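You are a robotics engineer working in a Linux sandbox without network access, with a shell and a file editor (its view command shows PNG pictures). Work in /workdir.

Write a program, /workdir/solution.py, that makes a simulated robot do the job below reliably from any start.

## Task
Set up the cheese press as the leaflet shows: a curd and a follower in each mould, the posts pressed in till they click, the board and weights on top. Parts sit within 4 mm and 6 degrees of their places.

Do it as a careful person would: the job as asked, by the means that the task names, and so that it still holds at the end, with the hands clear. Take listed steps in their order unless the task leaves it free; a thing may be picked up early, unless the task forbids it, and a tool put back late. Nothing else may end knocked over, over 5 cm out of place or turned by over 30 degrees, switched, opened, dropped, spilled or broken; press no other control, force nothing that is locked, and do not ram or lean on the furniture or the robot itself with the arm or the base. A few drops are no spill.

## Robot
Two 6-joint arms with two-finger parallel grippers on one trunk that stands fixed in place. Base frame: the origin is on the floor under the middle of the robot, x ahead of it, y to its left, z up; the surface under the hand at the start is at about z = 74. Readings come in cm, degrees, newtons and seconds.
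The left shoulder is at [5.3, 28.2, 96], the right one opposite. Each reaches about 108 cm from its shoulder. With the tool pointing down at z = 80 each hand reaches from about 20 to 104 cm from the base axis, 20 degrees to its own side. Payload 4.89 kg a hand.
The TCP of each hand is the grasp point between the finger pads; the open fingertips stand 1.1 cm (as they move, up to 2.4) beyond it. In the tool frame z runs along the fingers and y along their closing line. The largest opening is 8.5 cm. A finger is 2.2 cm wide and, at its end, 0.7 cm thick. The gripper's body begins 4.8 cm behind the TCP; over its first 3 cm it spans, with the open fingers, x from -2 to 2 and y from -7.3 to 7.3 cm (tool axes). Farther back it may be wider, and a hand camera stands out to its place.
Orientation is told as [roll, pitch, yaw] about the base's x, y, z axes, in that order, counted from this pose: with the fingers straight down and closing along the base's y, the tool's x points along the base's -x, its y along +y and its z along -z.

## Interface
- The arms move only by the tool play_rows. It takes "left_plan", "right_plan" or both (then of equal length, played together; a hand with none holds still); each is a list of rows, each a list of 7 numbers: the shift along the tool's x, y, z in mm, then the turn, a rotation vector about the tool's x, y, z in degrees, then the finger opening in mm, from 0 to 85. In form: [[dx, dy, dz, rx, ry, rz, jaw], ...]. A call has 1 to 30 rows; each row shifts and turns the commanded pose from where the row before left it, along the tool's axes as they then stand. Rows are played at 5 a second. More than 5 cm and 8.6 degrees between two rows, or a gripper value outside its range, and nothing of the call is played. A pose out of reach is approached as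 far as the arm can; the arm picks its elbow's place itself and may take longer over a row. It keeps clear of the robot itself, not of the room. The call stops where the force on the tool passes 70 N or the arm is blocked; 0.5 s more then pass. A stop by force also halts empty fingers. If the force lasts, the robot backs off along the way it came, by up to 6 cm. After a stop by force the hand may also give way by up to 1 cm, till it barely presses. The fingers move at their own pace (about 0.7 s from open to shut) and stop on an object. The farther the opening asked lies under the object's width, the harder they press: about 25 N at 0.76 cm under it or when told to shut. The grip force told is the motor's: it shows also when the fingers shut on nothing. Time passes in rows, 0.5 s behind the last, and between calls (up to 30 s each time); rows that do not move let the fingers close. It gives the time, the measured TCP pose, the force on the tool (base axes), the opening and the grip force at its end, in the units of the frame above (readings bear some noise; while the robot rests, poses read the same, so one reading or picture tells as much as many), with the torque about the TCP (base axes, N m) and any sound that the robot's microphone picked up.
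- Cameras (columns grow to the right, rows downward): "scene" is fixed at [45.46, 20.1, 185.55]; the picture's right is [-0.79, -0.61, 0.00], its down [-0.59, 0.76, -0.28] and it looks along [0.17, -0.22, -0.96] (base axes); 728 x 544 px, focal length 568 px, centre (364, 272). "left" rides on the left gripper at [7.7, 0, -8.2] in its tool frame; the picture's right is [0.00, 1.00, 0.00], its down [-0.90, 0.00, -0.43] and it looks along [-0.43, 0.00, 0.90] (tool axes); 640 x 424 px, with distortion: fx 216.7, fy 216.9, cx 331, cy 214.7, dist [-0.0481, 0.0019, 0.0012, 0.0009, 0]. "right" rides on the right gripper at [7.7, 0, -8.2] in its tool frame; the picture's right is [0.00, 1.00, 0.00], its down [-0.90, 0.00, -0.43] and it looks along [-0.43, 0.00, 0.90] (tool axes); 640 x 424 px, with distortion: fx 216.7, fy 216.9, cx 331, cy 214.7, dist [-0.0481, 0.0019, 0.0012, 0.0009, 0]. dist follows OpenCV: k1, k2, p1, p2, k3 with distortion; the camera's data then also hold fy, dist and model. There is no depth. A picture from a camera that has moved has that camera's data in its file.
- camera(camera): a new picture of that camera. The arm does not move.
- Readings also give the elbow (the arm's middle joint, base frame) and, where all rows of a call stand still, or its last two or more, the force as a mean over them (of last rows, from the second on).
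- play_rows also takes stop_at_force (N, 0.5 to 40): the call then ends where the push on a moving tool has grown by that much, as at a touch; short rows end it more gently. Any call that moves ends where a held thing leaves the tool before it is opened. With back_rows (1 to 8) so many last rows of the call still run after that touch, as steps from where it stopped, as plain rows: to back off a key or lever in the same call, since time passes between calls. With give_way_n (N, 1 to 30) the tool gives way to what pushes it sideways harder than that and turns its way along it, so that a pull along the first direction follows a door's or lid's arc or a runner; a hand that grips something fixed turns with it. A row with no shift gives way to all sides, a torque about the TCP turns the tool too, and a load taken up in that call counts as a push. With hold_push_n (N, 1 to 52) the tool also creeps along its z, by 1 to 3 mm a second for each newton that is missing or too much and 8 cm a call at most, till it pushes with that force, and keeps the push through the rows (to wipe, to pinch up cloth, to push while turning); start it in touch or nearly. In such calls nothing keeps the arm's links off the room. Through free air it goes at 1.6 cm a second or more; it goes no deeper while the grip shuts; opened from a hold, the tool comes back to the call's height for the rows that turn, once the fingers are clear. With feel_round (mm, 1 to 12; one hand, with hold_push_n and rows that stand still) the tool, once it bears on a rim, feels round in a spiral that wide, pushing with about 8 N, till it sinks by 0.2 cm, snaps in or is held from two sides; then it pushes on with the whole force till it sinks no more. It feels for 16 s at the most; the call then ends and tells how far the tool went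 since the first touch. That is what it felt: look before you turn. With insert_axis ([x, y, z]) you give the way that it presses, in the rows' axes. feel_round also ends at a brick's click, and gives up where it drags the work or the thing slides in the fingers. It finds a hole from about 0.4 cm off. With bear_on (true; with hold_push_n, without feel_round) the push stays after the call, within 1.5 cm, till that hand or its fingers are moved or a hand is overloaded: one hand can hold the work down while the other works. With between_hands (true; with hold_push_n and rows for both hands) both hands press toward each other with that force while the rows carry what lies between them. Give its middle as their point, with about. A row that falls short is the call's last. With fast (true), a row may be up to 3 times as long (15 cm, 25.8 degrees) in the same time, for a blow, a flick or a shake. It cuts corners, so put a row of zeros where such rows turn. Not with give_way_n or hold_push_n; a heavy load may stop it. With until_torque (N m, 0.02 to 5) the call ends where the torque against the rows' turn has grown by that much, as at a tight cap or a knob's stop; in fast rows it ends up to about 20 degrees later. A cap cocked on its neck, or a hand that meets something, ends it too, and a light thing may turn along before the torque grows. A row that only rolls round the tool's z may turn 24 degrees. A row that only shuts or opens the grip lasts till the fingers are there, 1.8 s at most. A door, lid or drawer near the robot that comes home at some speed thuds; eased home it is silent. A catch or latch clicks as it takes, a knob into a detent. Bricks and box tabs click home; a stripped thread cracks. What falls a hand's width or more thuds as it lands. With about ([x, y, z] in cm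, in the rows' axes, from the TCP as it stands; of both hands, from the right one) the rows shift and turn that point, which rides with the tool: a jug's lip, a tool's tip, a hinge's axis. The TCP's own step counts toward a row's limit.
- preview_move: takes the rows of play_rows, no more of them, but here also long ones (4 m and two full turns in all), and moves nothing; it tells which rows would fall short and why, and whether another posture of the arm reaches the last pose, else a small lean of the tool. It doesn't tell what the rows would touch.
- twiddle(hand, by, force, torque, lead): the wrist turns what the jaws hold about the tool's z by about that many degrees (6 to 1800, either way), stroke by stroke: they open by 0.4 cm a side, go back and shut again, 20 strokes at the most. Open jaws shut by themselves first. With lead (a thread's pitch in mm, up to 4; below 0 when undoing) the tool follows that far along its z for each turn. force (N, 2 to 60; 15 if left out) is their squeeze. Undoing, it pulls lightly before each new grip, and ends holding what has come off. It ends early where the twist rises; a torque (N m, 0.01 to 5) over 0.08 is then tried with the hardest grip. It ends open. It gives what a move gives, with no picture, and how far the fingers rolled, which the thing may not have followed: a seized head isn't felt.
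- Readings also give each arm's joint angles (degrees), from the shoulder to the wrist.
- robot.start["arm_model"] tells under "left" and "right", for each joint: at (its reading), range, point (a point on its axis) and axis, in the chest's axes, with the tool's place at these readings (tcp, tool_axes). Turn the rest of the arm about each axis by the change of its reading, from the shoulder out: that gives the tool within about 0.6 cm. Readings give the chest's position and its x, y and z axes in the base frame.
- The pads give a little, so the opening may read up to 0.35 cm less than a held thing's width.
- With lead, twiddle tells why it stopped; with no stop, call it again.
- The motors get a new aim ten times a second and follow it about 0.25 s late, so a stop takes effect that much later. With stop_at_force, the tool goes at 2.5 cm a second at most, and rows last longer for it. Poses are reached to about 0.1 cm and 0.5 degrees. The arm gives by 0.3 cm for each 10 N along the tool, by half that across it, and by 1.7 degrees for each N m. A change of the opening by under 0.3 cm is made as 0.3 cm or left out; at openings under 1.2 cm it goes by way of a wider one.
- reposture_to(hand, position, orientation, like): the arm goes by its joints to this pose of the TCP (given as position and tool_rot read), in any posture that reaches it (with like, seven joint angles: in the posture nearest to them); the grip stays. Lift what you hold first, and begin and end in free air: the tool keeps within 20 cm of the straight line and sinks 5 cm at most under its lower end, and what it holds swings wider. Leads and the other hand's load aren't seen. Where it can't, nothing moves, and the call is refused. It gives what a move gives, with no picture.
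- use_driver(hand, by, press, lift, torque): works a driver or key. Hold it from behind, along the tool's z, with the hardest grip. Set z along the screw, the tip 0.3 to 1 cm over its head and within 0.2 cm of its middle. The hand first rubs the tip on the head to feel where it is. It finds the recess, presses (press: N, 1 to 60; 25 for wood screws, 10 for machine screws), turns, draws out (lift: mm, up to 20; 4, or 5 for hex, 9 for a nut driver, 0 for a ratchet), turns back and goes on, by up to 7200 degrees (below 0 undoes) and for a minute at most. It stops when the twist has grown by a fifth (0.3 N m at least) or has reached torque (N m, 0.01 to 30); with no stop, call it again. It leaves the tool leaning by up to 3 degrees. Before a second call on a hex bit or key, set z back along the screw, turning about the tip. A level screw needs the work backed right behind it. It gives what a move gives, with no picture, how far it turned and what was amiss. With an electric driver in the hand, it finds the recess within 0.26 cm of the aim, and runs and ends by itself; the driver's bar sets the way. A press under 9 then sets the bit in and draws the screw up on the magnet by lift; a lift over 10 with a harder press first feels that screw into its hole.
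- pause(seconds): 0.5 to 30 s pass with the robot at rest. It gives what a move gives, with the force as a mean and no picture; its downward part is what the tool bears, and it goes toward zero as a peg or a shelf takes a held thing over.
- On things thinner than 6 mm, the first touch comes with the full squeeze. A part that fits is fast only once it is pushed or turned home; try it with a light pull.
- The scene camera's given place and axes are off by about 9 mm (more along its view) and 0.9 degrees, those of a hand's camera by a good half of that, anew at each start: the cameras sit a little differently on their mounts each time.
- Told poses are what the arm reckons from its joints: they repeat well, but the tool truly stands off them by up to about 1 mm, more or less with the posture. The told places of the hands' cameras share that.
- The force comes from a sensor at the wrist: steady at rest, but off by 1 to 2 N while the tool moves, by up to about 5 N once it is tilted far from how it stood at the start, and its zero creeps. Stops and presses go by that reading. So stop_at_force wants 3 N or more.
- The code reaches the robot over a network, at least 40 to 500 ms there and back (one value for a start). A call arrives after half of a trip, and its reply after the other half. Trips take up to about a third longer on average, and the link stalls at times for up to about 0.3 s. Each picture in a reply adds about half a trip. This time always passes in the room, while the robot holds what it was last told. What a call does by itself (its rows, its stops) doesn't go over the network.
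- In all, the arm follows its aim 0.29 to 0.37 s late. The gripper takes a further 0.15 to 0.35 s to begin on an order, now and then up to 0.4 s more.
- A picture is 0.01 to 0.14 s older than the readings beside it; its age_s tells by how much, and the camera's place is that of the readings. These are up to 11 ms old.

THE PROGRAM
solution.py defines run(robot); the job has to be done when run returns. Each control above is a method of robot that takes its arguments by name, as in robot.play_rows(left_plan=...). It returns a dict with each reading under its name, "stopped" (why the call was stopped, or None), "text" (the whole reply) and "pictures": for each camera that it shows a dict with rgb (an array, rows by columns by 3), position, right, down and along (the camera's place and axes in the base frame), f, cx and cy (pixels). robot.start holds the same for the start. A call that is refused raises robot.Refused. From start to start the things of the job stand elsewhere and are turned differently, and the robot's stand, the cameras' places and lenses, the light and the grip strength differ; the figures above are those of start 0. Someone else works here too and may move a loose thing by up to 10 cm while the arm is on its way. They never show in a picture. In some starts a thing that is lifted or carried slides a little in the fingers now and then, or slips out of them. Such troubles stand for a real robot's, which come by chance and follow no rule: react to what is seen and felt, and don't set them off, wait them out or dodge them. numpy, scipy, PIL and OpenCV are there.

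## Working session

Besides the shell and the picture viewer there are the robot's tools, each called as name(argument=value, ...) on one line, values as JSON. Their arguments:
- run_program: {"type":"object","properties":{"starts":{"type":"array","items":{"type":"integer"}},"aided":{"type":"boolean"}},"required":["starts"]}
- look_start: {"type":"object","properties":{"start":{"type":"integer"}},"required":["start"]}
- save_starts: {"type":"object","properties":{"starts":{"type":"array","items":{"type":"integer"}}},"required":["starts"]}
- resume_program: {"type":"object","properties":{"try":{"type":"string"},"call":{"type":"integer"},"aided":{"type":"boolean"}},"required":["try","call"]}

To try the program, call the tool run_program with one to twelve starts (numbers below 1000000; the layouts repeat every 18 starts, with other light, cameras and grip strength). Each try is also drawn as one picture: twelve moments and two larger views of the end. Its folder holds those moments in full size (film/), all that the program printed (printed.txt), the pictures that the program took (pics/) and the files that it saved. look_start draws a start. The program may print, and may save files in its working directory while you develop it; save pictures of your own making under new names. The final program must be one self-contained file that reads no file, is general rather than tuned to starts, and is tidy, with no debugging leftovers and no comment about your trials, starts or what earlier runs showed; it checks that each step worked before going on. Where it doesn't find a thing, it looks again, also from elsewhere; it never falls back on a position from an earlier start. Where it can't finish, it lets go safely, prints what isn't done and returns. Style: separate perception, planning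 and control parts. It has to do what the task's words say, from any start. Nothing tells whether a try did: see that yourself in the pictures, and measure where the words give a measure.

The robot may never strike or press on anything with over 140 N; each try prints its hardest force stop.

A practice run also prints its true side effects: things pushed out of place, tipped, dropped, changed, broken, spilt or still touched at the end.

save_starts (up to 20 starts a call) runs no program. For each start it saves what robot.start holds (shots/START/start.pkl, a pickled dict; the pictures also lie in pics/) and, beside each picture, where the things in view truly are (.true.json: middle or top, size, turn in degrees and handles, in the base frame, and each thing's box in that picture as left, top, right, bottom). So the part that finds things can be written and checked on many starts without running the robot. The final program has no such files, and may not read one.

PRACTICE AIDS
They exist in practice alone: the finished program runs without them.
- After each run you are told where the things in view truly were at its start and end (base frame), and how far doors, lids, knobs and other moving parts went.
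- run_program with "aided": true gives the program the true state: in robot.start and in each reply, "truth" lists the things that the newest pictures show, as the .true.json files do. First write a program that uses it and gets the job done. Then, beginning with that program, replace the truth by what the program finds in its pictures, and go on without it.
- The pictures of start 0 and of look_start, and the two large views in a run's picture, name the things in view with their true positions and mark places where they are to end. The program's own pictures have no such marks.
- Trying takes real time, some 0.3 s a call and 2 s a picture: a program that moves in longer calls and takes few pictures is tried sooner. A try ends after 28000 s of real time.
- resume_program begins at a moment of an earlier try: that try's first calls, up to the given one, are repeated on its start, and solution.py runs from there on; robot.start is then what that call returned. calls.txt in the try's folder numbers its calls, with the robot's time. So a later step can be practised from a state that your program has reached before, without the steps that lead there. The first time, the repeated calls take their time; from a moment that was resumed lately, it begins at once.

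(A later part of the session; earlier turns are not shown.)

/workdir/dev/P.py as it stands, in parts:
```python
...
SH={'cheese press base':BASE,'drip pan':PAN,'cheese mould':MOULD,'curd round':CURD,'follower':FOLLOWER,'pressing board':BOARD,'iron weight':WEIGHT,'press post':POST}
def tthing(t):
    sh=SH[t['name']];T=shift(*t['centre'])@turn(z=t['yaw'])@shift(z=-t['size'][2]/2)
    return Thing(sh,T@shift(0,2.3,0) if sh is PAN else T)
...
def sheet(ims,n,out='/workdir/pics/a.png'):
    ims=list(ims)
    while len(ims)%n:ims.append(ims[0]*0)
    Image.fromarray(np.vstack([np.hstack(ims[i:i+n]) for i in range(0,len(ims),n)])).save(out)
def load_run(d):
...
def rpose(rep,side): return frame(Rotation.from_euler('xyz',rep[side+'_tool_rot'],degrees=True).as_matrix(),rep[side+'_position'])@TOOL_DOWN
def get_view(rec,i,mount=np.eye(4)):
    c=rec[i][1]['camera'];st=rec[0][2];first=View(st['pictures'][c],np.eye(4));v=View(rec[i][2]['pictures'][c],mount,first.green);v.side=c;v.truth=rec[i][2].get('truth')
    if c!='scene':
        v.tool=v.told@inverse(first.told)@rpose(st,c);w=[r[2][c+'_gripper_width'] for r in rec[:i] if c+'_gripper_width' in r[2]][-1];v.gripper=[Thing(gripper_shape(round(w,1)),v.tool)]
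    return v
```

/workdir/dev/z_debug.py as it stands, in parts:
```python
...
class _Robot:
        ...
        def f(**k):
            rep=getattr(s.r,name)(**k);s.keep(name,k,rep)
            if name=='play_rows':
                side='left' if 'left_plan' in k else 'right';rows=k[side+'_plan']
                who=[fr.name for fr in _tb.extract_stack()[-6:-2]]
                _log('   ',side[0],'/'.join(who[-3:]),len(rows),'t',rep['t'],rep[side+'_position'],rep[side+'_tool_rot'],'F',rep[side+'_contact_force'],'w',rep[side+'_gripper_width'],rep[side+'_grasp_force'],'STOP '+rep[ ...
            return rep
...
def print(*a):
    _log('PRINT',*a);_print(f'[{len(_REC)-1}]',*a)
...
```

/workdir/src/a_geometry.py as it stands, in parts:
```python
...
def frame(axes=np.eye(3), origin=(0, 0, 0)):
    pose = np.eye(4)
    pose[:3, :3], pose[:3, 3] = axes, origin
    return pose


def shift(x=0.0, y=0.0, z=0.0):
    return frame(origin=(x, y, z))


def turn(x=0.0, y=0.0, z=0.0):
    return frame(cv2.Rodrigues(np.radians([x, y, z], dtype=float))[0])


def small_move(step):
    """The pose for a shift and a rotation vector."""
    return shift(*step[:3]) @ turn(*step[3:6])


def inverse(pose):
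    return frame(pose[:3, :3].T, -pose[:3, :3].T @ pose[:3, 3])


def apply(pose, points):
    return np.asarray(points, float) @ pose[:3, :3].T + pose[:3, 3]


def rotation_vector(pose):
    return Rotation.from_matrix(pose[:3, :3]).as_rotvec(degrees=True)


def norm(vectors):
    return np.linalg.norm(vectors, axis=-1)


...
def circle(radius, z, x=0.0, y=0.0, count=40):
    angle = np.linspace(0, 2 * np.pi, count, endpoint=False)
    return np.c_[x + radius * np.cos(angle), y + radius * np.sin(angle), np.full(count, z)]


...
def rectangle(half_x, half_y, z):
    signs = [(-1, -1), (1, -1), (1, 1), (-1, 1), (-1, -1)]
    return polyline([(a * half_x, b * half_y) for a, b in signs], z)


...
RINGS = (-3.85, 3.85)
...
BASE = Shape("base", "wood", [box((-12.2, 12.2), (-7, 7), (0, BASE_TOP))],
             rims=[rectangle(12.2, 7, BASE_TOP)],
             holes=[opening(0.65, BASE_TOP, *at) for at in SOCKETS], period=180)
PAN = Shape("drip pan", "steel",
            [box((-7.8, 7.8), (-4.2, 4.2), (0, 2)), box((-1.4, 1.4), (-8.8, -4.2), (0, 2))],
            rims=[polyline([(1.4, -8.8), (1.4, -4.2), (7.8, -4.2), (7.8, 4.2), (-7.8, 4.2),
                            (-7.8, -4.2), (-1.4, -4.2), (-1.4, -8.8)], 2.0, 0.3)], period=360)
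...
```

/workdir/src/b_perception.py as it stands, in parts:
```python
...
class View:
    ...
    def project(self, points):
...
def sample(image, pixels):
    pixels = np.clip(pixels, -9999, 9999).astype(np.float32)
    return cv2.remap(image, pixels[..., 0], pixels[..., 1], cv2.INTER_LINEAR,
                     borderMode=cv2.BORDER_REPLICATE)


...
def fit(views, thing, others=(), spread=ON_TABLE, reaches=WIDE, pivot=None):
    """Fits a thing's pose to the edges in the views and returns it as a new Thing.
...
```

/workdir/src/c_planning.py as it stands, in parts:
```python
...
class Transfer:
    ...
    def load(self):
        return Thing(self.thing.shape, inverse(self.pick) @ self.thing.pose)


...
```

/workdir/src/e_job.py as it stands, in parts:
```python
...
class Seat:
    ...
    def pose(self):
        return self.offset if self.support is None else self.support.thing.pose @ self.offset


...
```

```bash
cd /workdir; cat > dev/t10.py <<'E'
exec(open('dev/P.py').read())
np.set_printoptions(precision=3)
for run in ('004_start0','005_start4','005_start5','005_start6'):
    rec=load_run(run);st=rec[0][2];last=st;D=[];S=[]
    def told(p):
        l,_,r=np.linalg.svd(np.array([p[k] for k in("right","down","along")]).T);return frame(l@r,p['position'])
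    for i,(n,k,r) in enumerate(rec):
        if n=='play_rows':
            s='left' if 'left_plan' in k else 'right';c=rpose(last,s)
            for row in k[s+'_plan']: c=c@shift(*np.array(row[:3])/10)@turn(*row[3:6])
            if not r['stopped']:S.append([i,*(c-rpose(last,s))[:3,3],*(rpose(r,s)-c)[:3,3],len(k[s+'_plan']),'stop_at_force' in k])
            last=r
        if n=='camera' and k['camera']!='scene':
            s=k['camera'];t=told(r['pictures'][s])@inverse(told(st['pictures'][s]))@rpose(st,s);D.append([*(t-rpose(last,s))[:3,3],*rotation_vector(inverse(t)@rpose(last,s))])
    S=np.array(S);print(run,'cam-reading',np.std(D,0));d=norm(S[:,1:4])
    for a,b in((0,.005),(.005,.05),(.05,.1),(.1,.3),(.3,1),(1,3),(3,10),(10,99)):
        for f in(0,1):
            m=(d>=a)&(d<b)&(S[:,8]==f)
            if m.sum()>1:print('   ',a,b,'F' if f else '',m.sum(),np.sqrt((S[m,4:7]**2).mean(0)),'gain',1+(S[m,4:7]*S[m,1:4]).sum()/(1e-9+(S[m,1:4]**2).sum()))
    if run=='005_start4':print(S[(S[:,0]>54)&(S[:,0]<95)][:,:8].round(2))
E
python dev/t10.py
```

```text
004_start0 cam-reading [0.022 0.034 0.019 0.032 0.033 0.035]
    0 0.005  67 [0.021 0.016 0.037] gain 0.0003535395630339666
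    0.005 0.05  25 [0.026 0.024 0.026] gain 0.7418956092673546
    0.05 0.1  48 [0.039 0.045 0.041] gain 1.348565013225791
    0.1 0.3  20 [0.036 0.045 0.036] gain 1.0812748461844022
    0.3 1  5 [0.026 0.027 0.017] gain 0.9839186818650919
    1 3  32 [0.03  0.03  0.037] gain 0.994073814511824
    1 3 F 3 [0.044 0.024 0.115] gain 0.9698208462171034
    3 10  29 [0.033 0.033 0.07 ] gain 0.9943051372403224
    3 10 F 17 [0.033 0.055 0.09 ] gain 0.9963120070588085
    10 99  44 [0.113 0.074 0.099] gain 0.9999554269807761
005_start4 cam-reading [0.044 0.026 0.025 0.057 0.064 0.035]
    0 0.005  7 [0.015 0.016 0.021] gain 1.0
    0.005 0.05  4 [0.038 0.028 0.023] gain 0.8374473047048426
    0.05 0.1  22 [0.036 0.047 0.039] gain 1.238797912695795
    0.1 0.3  21 [0.041 0.042 0.039] gain 0.9699714585338761
    0.3 1  2 [0.048 0.064 0.067] gain 1.1360553295528926
    1 3  19 [0.037 0.055 0.05 ] gain 0.9810507489562178
    3 10  11 [0.028 0.051 0.088] gain 0.9978560806366757
    3 10 F 4 [0.015 0.025 0.029] gain 1.0003646670768784
    10 99  14 [0.108 0.088 0.085] gain 0.9998050121570575
[[55.    0.11 -0.05  0.   -0.05 -0.    0.    2.  ]
 [56.    0.05  0.   -1.83  0.02  0.08  0.04  4.  ]
 [58.   -0.   -0.06 -0.05  0.05 -0.06  0.08  2.  ]
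 [59.   -0.05  0.06 -0.08 -0.05 -0.01 -0.08  2.  ]
 [60.    0.05  0.01  0.08  0.02  0.06  0.01  2.  ]
 [61.   -0.02 -0.06 -0.01 -0.04 -0.02  0.02  2.  ]
 [64.    0.01 -0.02  1.49  0.05 -0.07  0.01  4.  ]
 [65.   -0.05  0.07  0.   -0.03  0.   -0.02  2.  ]
 [66.    0.03 -0.    0.01 -0.04  0.   -0.02  2.  ]
 [68.    0.05 -0.01  0.02  0.05 -0.07 -0.06  2.  ]
 [69.   -0.05  0.07  0.06  0.01  0.08  0.03  2.  ]
 [70.   -0.01 -0.08 -0.03 -0.04 -0.01  0.04  2.  ]
 [73.    0.02 -0.02  1.51  0.02 -0.06 -0.04  4.  ]
 [74.    0.13  0.08  0.04 -0.06  0.02  0.03  2.  ]
 [75.    0.06 -0.02 -0.03  0.01 -0.04  0.02  2.  ]
 [78.   -0.16 -0.01  1.52  0.02  0.05 -0.05  4.  ]
 [79.    0.06  0.1   0.05 -0.02 -0.02  0.04  2.  ]
 [82.   -0.07 -0.16  1.51  0.02 -0.09 -0.01  4.  ]
 [83.   -0.12  0.19  0.01  0.01 -0.   -0.03  2.  ]
 [86.    0.09 -0.12  1.53 -0.02 -0.    0.    4.  ]
 [87.   -0.13  0.02 -0.   -0.   -0.01 -0.02  2.  ]
 [90.    0.15 -0.01  1.53  0.    0.01 -0.05  4.  ]
 [91.   -0.07 -0.12  0.05  0.03  0.04  0.03  2.  ]
 [92.   -0.03 -0.04 -0.03 -0.06 -0.06  0.03  2.  ]
 [93.    0.06  0.06 -0.03  0.    0.04  0.    2.  ]]
005_start5 cam-reading [0.025 0.035 0.016 0.057 0.089 0.038]
    0 0.005  7 [0.004 0.01  0.035] gain 1.0
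    0.05 0.1  32 [0.045 0.047 0.034] gain 1.3810954580503145
    0.1 0.3  16 [0.033 0.045 0.035] gain 0.9636433848846861
    0.3 1  9 [0.03  0.055 0.045] gain 1.0768171936031852
    1 3  22 [0.035 0.057 0.038] gain 0.9884337719995704
    3 10  10 [0.028 0.04  0.035] gain 0.9998914375182248
    3 10 F 4 [0.052 0.038 0.034] gain 1.00488580710369
    10 99  16 [0.094 0.075 0.074] gain 0.9999559146671768
005_start6 cam-reading [0.03  0.024 0.018 0.038 0.039 0.037]
    0 0.005  7 [0.012 0.007 0.034] gain 1.0
    0.005 0.05  2 [0.031 0.033 0.015] gain 0.4912019297056597
    0.05 0.1  9 [0.035 0.039 0.032] gain 1.3936004588778057
    0.1 0.3  12 [0.027 0.03  0.031] gain 1.0471078606246198
    1 3  12 [0.019 0.037 0.048] gain 0.9836970798524879
    1 3 F 3 [0.029 0.026 0.241] gain 0.8920416756731994
    3 10  10 [0.049 0.036 0.13 ] gain 0.9945886085569566
    3 10 F 4 [0.028 0.025 0.025] gain 0.997715444580987
    10 99  14 [0.088 0.043 0.084] gain 0.9999699731422629
```

```bash
cd /workdir; cat >> dev/P.py <<'E'
import re
def mounts(run):
    L=[l for l in open(f'/workdir/runs/{run}/log.txt') if 'fit_mount <' in l];rec=pickle.load(open(f'/workdir/runs/{run}/rec.pkl','rb'));M={'scene':np.eye(4)}
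    for l in L:
        g=re.findall(r'\[([^\]]*)\]',l);side=rec[int(g[0])][1]['camera'] if len(g[3].split())>1 else 'scene'
        M[side]=small_move([*map(float,g[1].split()),*map(float,g[2].split())])
    return M
def rectify(v,pose,z,half,res):
    xs,ys=np.arange(-half[0],half[0],res),np.arange(half[1],-half[1],-res)
    im=sample(v.rgb,v.project(apply(pose,np.stack(np.meshgrid(xs,ys,[z]),-1)[:,:,0]))).astype('u1')
    return im,lambda x,y:(int(round((x+half[0])/res)),int(round((half[1]-y)/res)))
E
cat > dev/t11.py <<'E'
exec(open('dev/P.py').read())
ims=[]
for run,i,sh,z in(('005_start4',18,BASE,3.6),('005_start4',24,BASE,3.6),('005_start4',36,BASE,3.6),('005_start4',44,BASE,3.6),('005_start8',26,PAN,1.0),('005_start6',26,PAN,1.0)):
    rec=load_run(run);M=mounts(run);v=get_view(rec,i,M[rec[i][1]['camera']]);T=[tthing(t) for t in v.truth if t['name'] in SH]
    t=[t for t in T if t.shape is sh][0];f=fit([v],t,T);print(f.match,apply(inverse(f.pose),v.pose[:3,3]))
    im,P=rectify(v,f.pose,z,(9.6,6),.02)
    if sh is BASE:cv2.rectangle(im,P(-7.8,-4.2),P(7.8,4.2),(255,0,255))
    else:
        for x in RINGS:cv2.circle(im,P(x,0),150,(255,0,255))
    ims.append(im)
sheet(ims,2)
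E
python dev/t11.py
```

```text
1.0 [-0.89  0.68 17.82]
1.0 [-0.76 -0.29 16.5 ]
0.992556511472299 [-7.46  3.55 14.83]
0.9949633243619201 [-7.47  3.62 17.43]
0.8862401512222389 [-7.59  4.39 13.52]
0.9778388780897774 [ -0.44 -15.9   12.1 ]
```

View /workdir/pics/a.png

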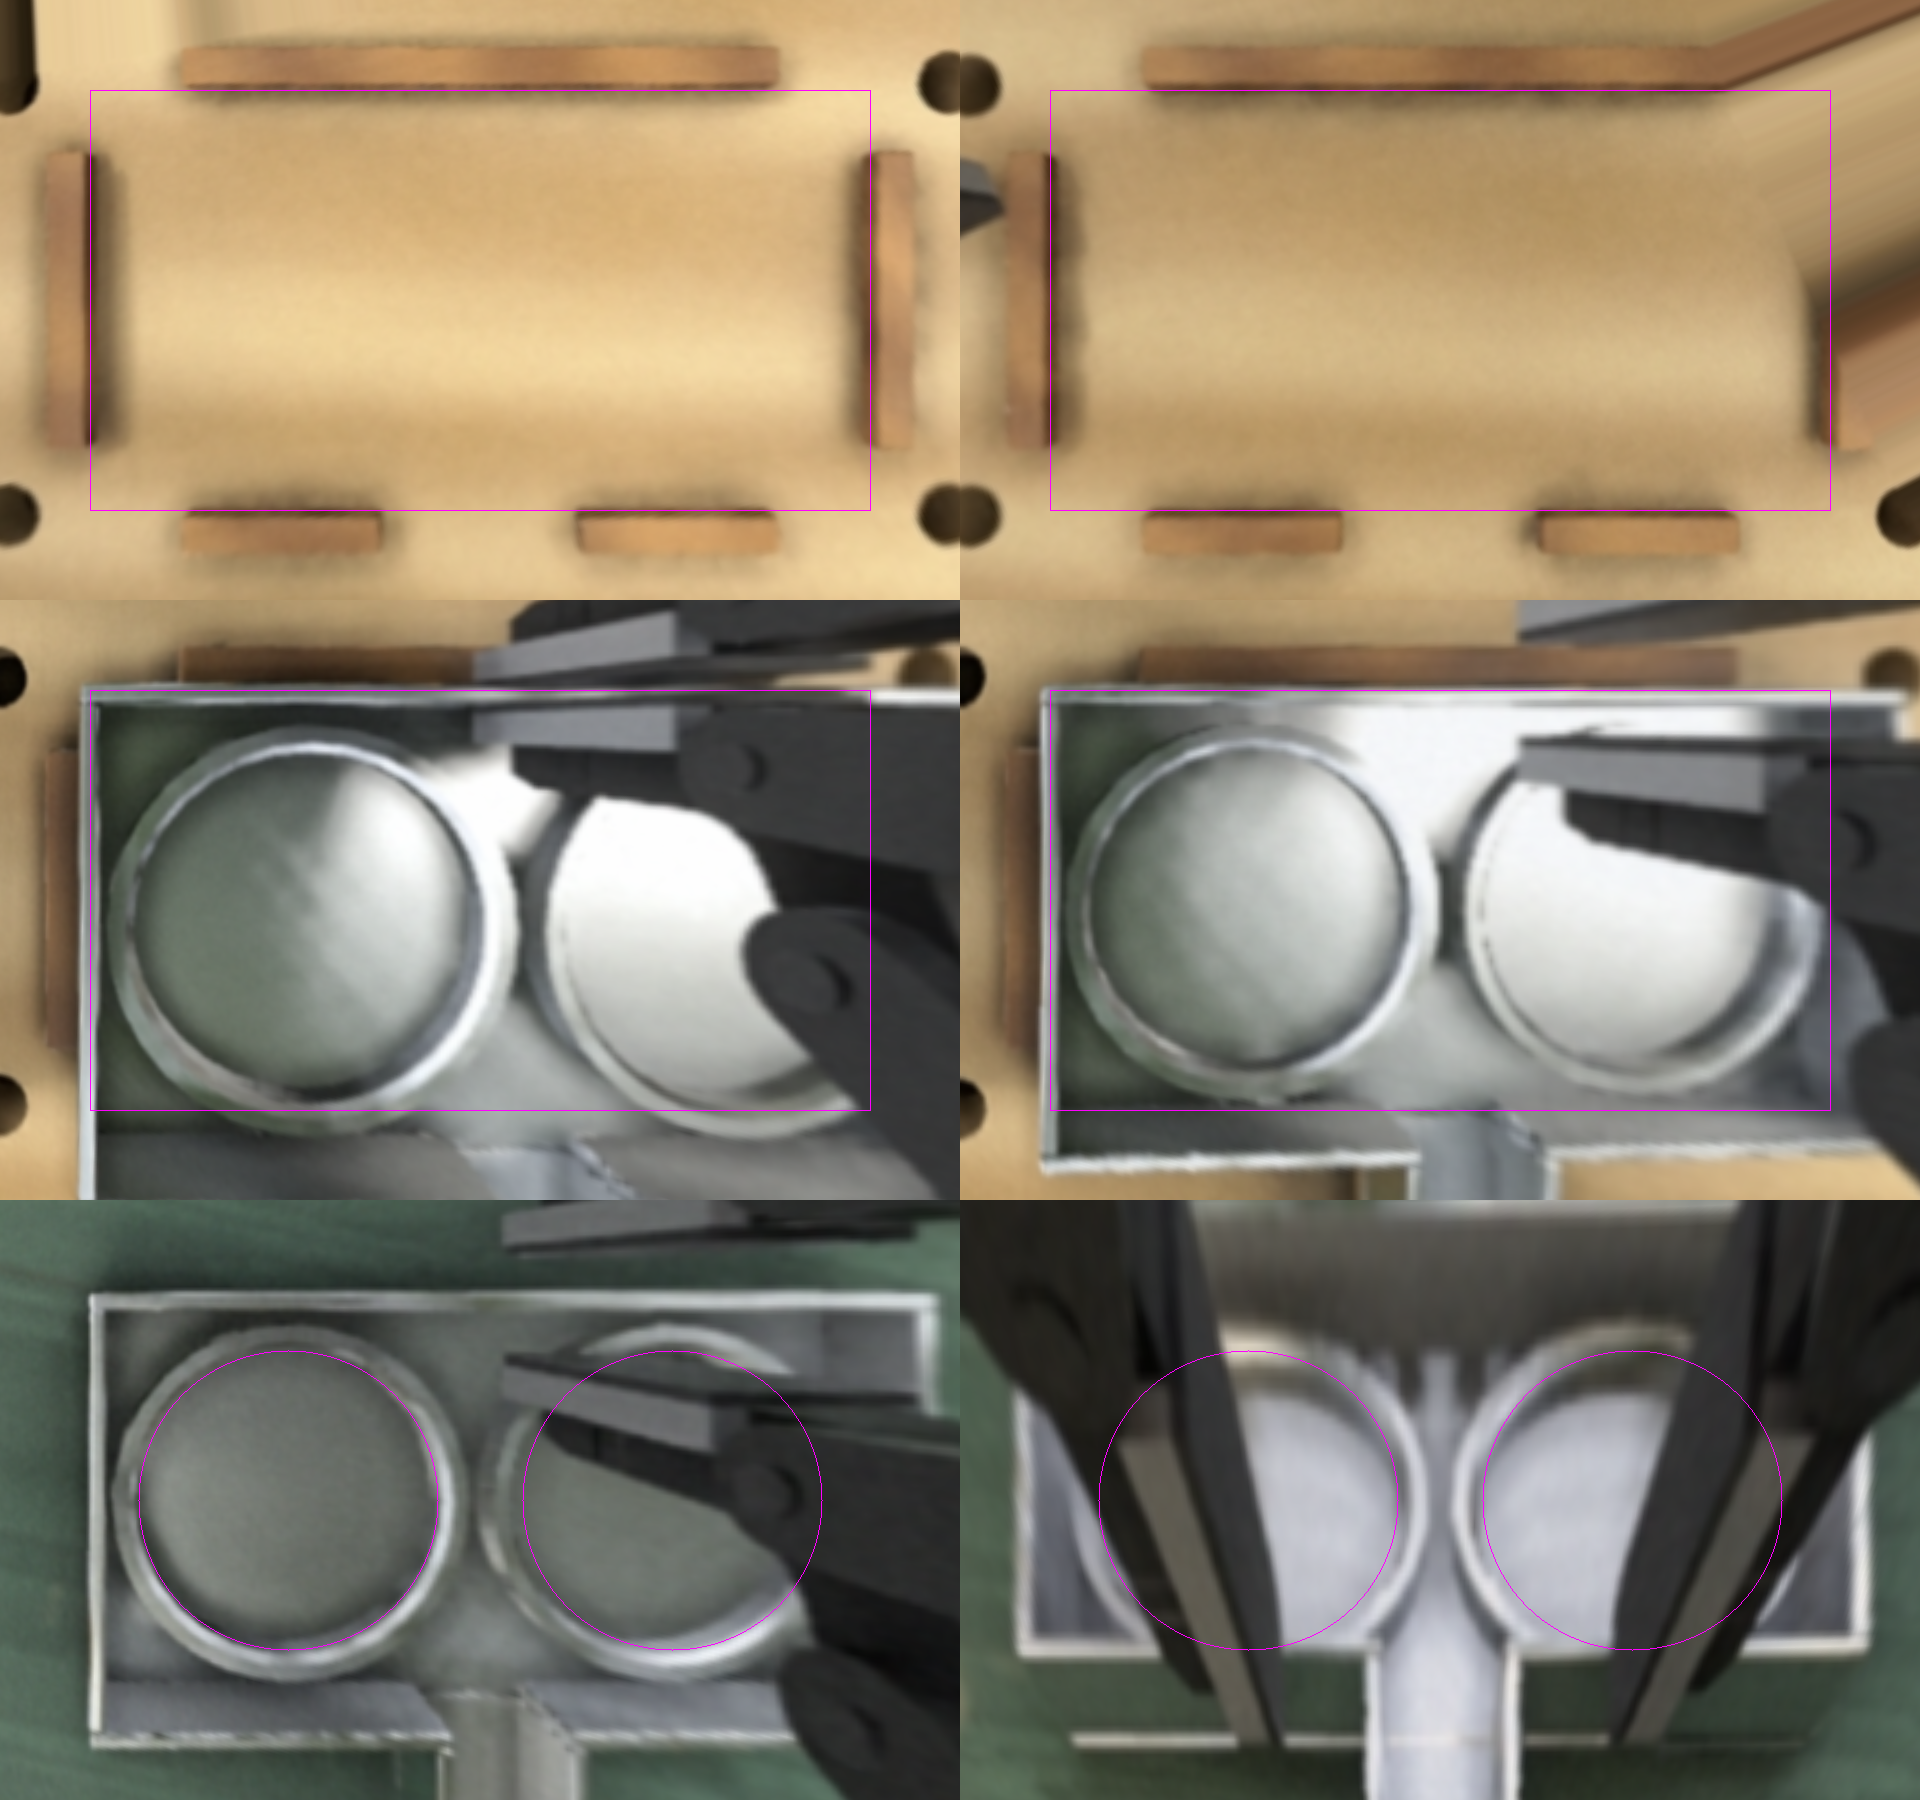

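```bash
cd /workdir && wc -l src/* dev/z_debug.py && cat src/a_geometry.py
```

```text
  206 src/a_geometry.py
  483 src/b_perception.py
  321 src/c_planning.py
  127 src/d_control.py
  260 src/e_job.py
   61 dev/z_debug.py
 1458 total
"""Sets up the cheese press: pan, moulds, curds, followers, posts, board, weights.

Lengths are in cm, angles in degrees, forces in newtons. Poses are 4 x 4 matrices.
The file has five parts: geometry and models, perception, planning, control, the job.
"""
from dataclasses import dataclass, field
from functools import lru_cache
from itertools import product

import cv2
import numpy as np
from scipy.spatial import ConvexHull
from scipy.spatial.transform import Rotation

# =============================================================================
# Geometry and models
# =============================================================================

TABLE_Z = 74.0
UP = np.array([0.0, 0.0, 1.0])
TOOL_DOWN = np.diag([-1.0, 1.0, -1.0, 1.0])


def frame(axes=np.eye(3), origin=(0, 0, 0)):
    pose = np.eye(4)
    pose[:3, :3], pose[:3, 3] = axes, origin
    return pose


def shift(x=0.0, y=0.0, z=0.0):
    return frame(origin=(x, y, z))


def turn(x=0.0, y=0.0, z=0.0):
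    return frame(cv2.Rodrigues(np.radians([x, y, z], dtype=float))[0])


def small_move(step):
    """The pose for a shift and a rotation vector."""
    return shift(*step[:3]) @ turn(*step[3:6])


def inverse(pose):
    return frame(pose[:3, :3].T, -pose[:3, :3].T @ pose[:3, 3])


def apply(pose, points):
    return np.asarray(points, float) @ pose[:3, :3].T + pose[:3, 3]


def rotation_vector(pose):
    return Rotation.from_matrix(pose[:3, :3]).as_rotvec(degrees=True)


def norm(vectors):
    return np.linalg.norm(vectors, axis=-1)


def wrap(angle, period=360.0):
    return (angle + period / 2) % period - period / 2


def heading(pose):
    return np.degrees(np.arctan2(-pose[0, 1], pose[1, 1]))


def tilt(pose):
    return np.degrees(np.arccos(np.clip(pose[2, 2], -1, 1)))


def swing(source, target):
    """The least rotation that takes one unit vector to another."""
    axis = np.cross(source, target)
    angle = np.degrees(np.arctan2(norm(axis), source @ target))
    return turn(*(axis / norm(axis) * angle)) if norm(axis) > 1e-9 else turn(x=angle)


def circle(radius, z, x=0.0, y=0.0, count=40):
    angle = np.linspace(0, 2 * np.pi, count, endpoint=False)
    return np.c_[x + radius * np.cos(angle), y + radius * np.sin(angle), np.full(count, z)]


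def lathe(*profile, x=0.0):
    """The corners of a convex body of revolution, from (radius, height) pairs."""
    return np.vstack([circle(radius, z, x) for radius, z in profile])


def box(xs, ys, zs):
    return np.array([(x, y, z) for x in xs for y in ys for z in zs], float)


def polyline(corners, z, spacing=0.4):
    """Points along a level chain of corners, and for each a step to its right."""
    points, steps = [], []
    for start, end in zip(np.array(corners[:-1], float), np.array(corners[1:], float)):
        length = norm(end - start)
        along = (end - start) / length
        for distance in np.arange(spacing, length - spacing / 2, spacing):
            points.append([*(start + along * distance), z])
            steps.append([along[1], -along[0], 0.0])
    return np.array(points), np.array(steps)


def rectangle(half_x, half_y, z):
    signs = [(-1, -1), (1, -1), (1, 1), (-1, 1), (-1, -1)]
    return polyline([(a * half_x, b * half_y) for a, b in signs], z)


def opening(radius, z, x=0.0, y=0.0):
    """Points round the rim of a hole, and for each a step into it."""
    points = circle(radius, z, x, y)
    return points, ([x, y, z] - points) / radius


@dataclass(eq=False)
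class Shape:
    """A rigid part. Its origin is the middle of its underside; z is up when it stands."""
    name: str
    colour: str
    solids: list                                  # convex pieces, as their corners
    rims: list = field(default_factory=list)      # edges of the top face, used for the outline
    holes: list = field(default_factory=list)     # dark openings in the top face
    period: float = 0.0                           # turn after which it is the same; 0 if round
    reversible: bool = False                      # the same upside down

    def __post_init__(self):
        self.corners = np.vstack(self.solids)
        self.height = self.corners[:, 2].max()
        self.middle = np.array([0.0, 0.0, self.height / 2])
        self.radius = norm(self.corners[:, :2]).max()
        self.faces = [np.unique(ConvexHull(solid[::2] if len(solid) > 16 else solid)
                                .equations.round(4), axis=0) for solid in self.solids]

    def distance(self, points):
        """How far points, given in the shape's frame, lie outside it at the least."""
        return np.min([(points @ f[:, :3].T + f[:, 3]).max(axis=-1) for f in self.faces], axis=0)


BASE_TOP = 3.0
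SOCKETS = [(x, y) for x in (-9.8, 9.8) for y in (-4.5, 4.5)]
RAIL_Y = 4.8
PAN_FLOOR = 0.4
PAN_WALL_Y = 4.06
RINGS = (-3.85, 3.85)
MOULD_FLOOR = 0.4
TENON = 1.5
BOARD_TOP = 1.4
PEGS = (0.0, -6.1, 6.1)
RACK_TOP = 2.6
RACK_SLOTS = (-7.5, -2.5, 2.5, 7.5)

BASE = Shape("base", "wood", [box((-12.2, 12.2), (-7, 7), (0, BASE_TOP))],
             rims=[rectangle(12.2, 7, BASE_TOP)],
             holes=[opening(0.65, BASE_TOP, *at) for at in SOCKETS], period=180)
PAN = Shape("drip pan", "steel",
            [box((-7.8, 7.8), (-4.2, 4.2), (0, 2)), box((-1.4, 1.4), (-8.8, -4.2), (0, 2))],
            rims=[polyline([(1.4, -8.8), (1.4, -4.2), (7.8, -4.2), (7.8, 4.2), (-7.8, 4.2),
                            (-7.8, -4.2), (-1.4, -4.2), (-1.4, -8.8)], 2.0, 0.3)], period=360)
MOULD = Shape("mould", "white", [lathe((3, 0), (3, 6.6))], holes=[opening(2.78, 6.6)])
CURD = Shape("curd", "cream", [lathe((2.18, 0), (2.45, 0.27), (2.45, 3.73), (2.18, 4))],
             reversible=True)
FOLLOWER = Shape("follower", "blue", [lathe((2.4, 0), (2.55, 0.15), (2.55, 1.2)),
                                      lathe((1.3, 1.2), (1.3, 5.7), (1.2, 5.8))])
POST = Shape("post", "brown", [lathe((0.8, TENON), (0.8, 15.7), (0.55, 16.1)),
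                               lathe((0.45, 0), (0.6, 0.2), (0.6, TENON))])
BOARD = Shape("board", "wood",
              [box((-11.8, 11.8), (-6.4, 6.4), (0, BOARD_TOP))]
              + [lathe((0.65, BOARD_TOP), (0.65, 4.5), (0.45, 4.8), x=x) for x in PEGS],
              rims=[rectangle(11.8, 6.4, BOARD_TOP)],
              holes=[opening(0.9, BOARD_TOP, *at) for at in SOCKETS], period=180)
WEIGHT = Shape("weight", "iron", [lathe((2.75, 0), (2.75, 2.7))], holes=[opening(0.75, 2.7)],
               reversible=True)
RACK = Shape("rack", "wood", [box((-10, 10), (-3, 3), (0, RACK_TOP))],
             rims=[rectangle(10, 3, RACK_TOP)], period=180)
LEAFLET = Shape("leaflet", "paper",
                [np.vstack([box((-10.2, 10.2), (-21.1, 21.1), (0, 0.4)),
                            box((4.7,), (-21.1, 21.1), (26.5,))])],
                period=360)


def fingertip(width):
    """How far the fingertips stand beyond the TCP at this opening."""
    return np.sqrt(32.66 - (width / 2 - 0.58) ** 2) - 3.28


def gripper_solids(width):
    """The fingers, their links and the palm as convex pieces in the tool frame."""
    tip, inner = fingertip(width), width / 2
    finger = np.vstack([box((-1.1, 1.1), (inner, inner + 0.75), (tip,)),
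                        box((-1.1, 1.1), (inner, inner + 1.5), (tip - 3.0, tip - 3.9))])
    links = np.vstack([box((-1.4, 1.4), (inner + 0.1, inner + 1.6), (tip - 3.9,)),
                       box((-1.9, 1.9), (inner + 0.1, inner + 3.1), (tip - 4.6, tip - 5.6)),
                       box((-1.9, 1.9), (0.6, 6.6), (-7.8,))])
    palm = np.vstack([box((-2, 2), (-2, 2), (-4.8,)), lathe((3.8, -7.8), (3.8, -15))])
    return [finger, finger * [1, -1, 1], links, links * [1, -1, 1], palm]


@lru_cache(maxsize=None)
def gripper_shape(width):
    return Shape("gripper", "iron", gripper_solids(width))


CAMERA_BODY = box((3.5, 10.5), (-2.5, 2.5), (-12.5, -7.0))
CAMERA_EYE = np.array([7.7, 0.0, -8.2])
```

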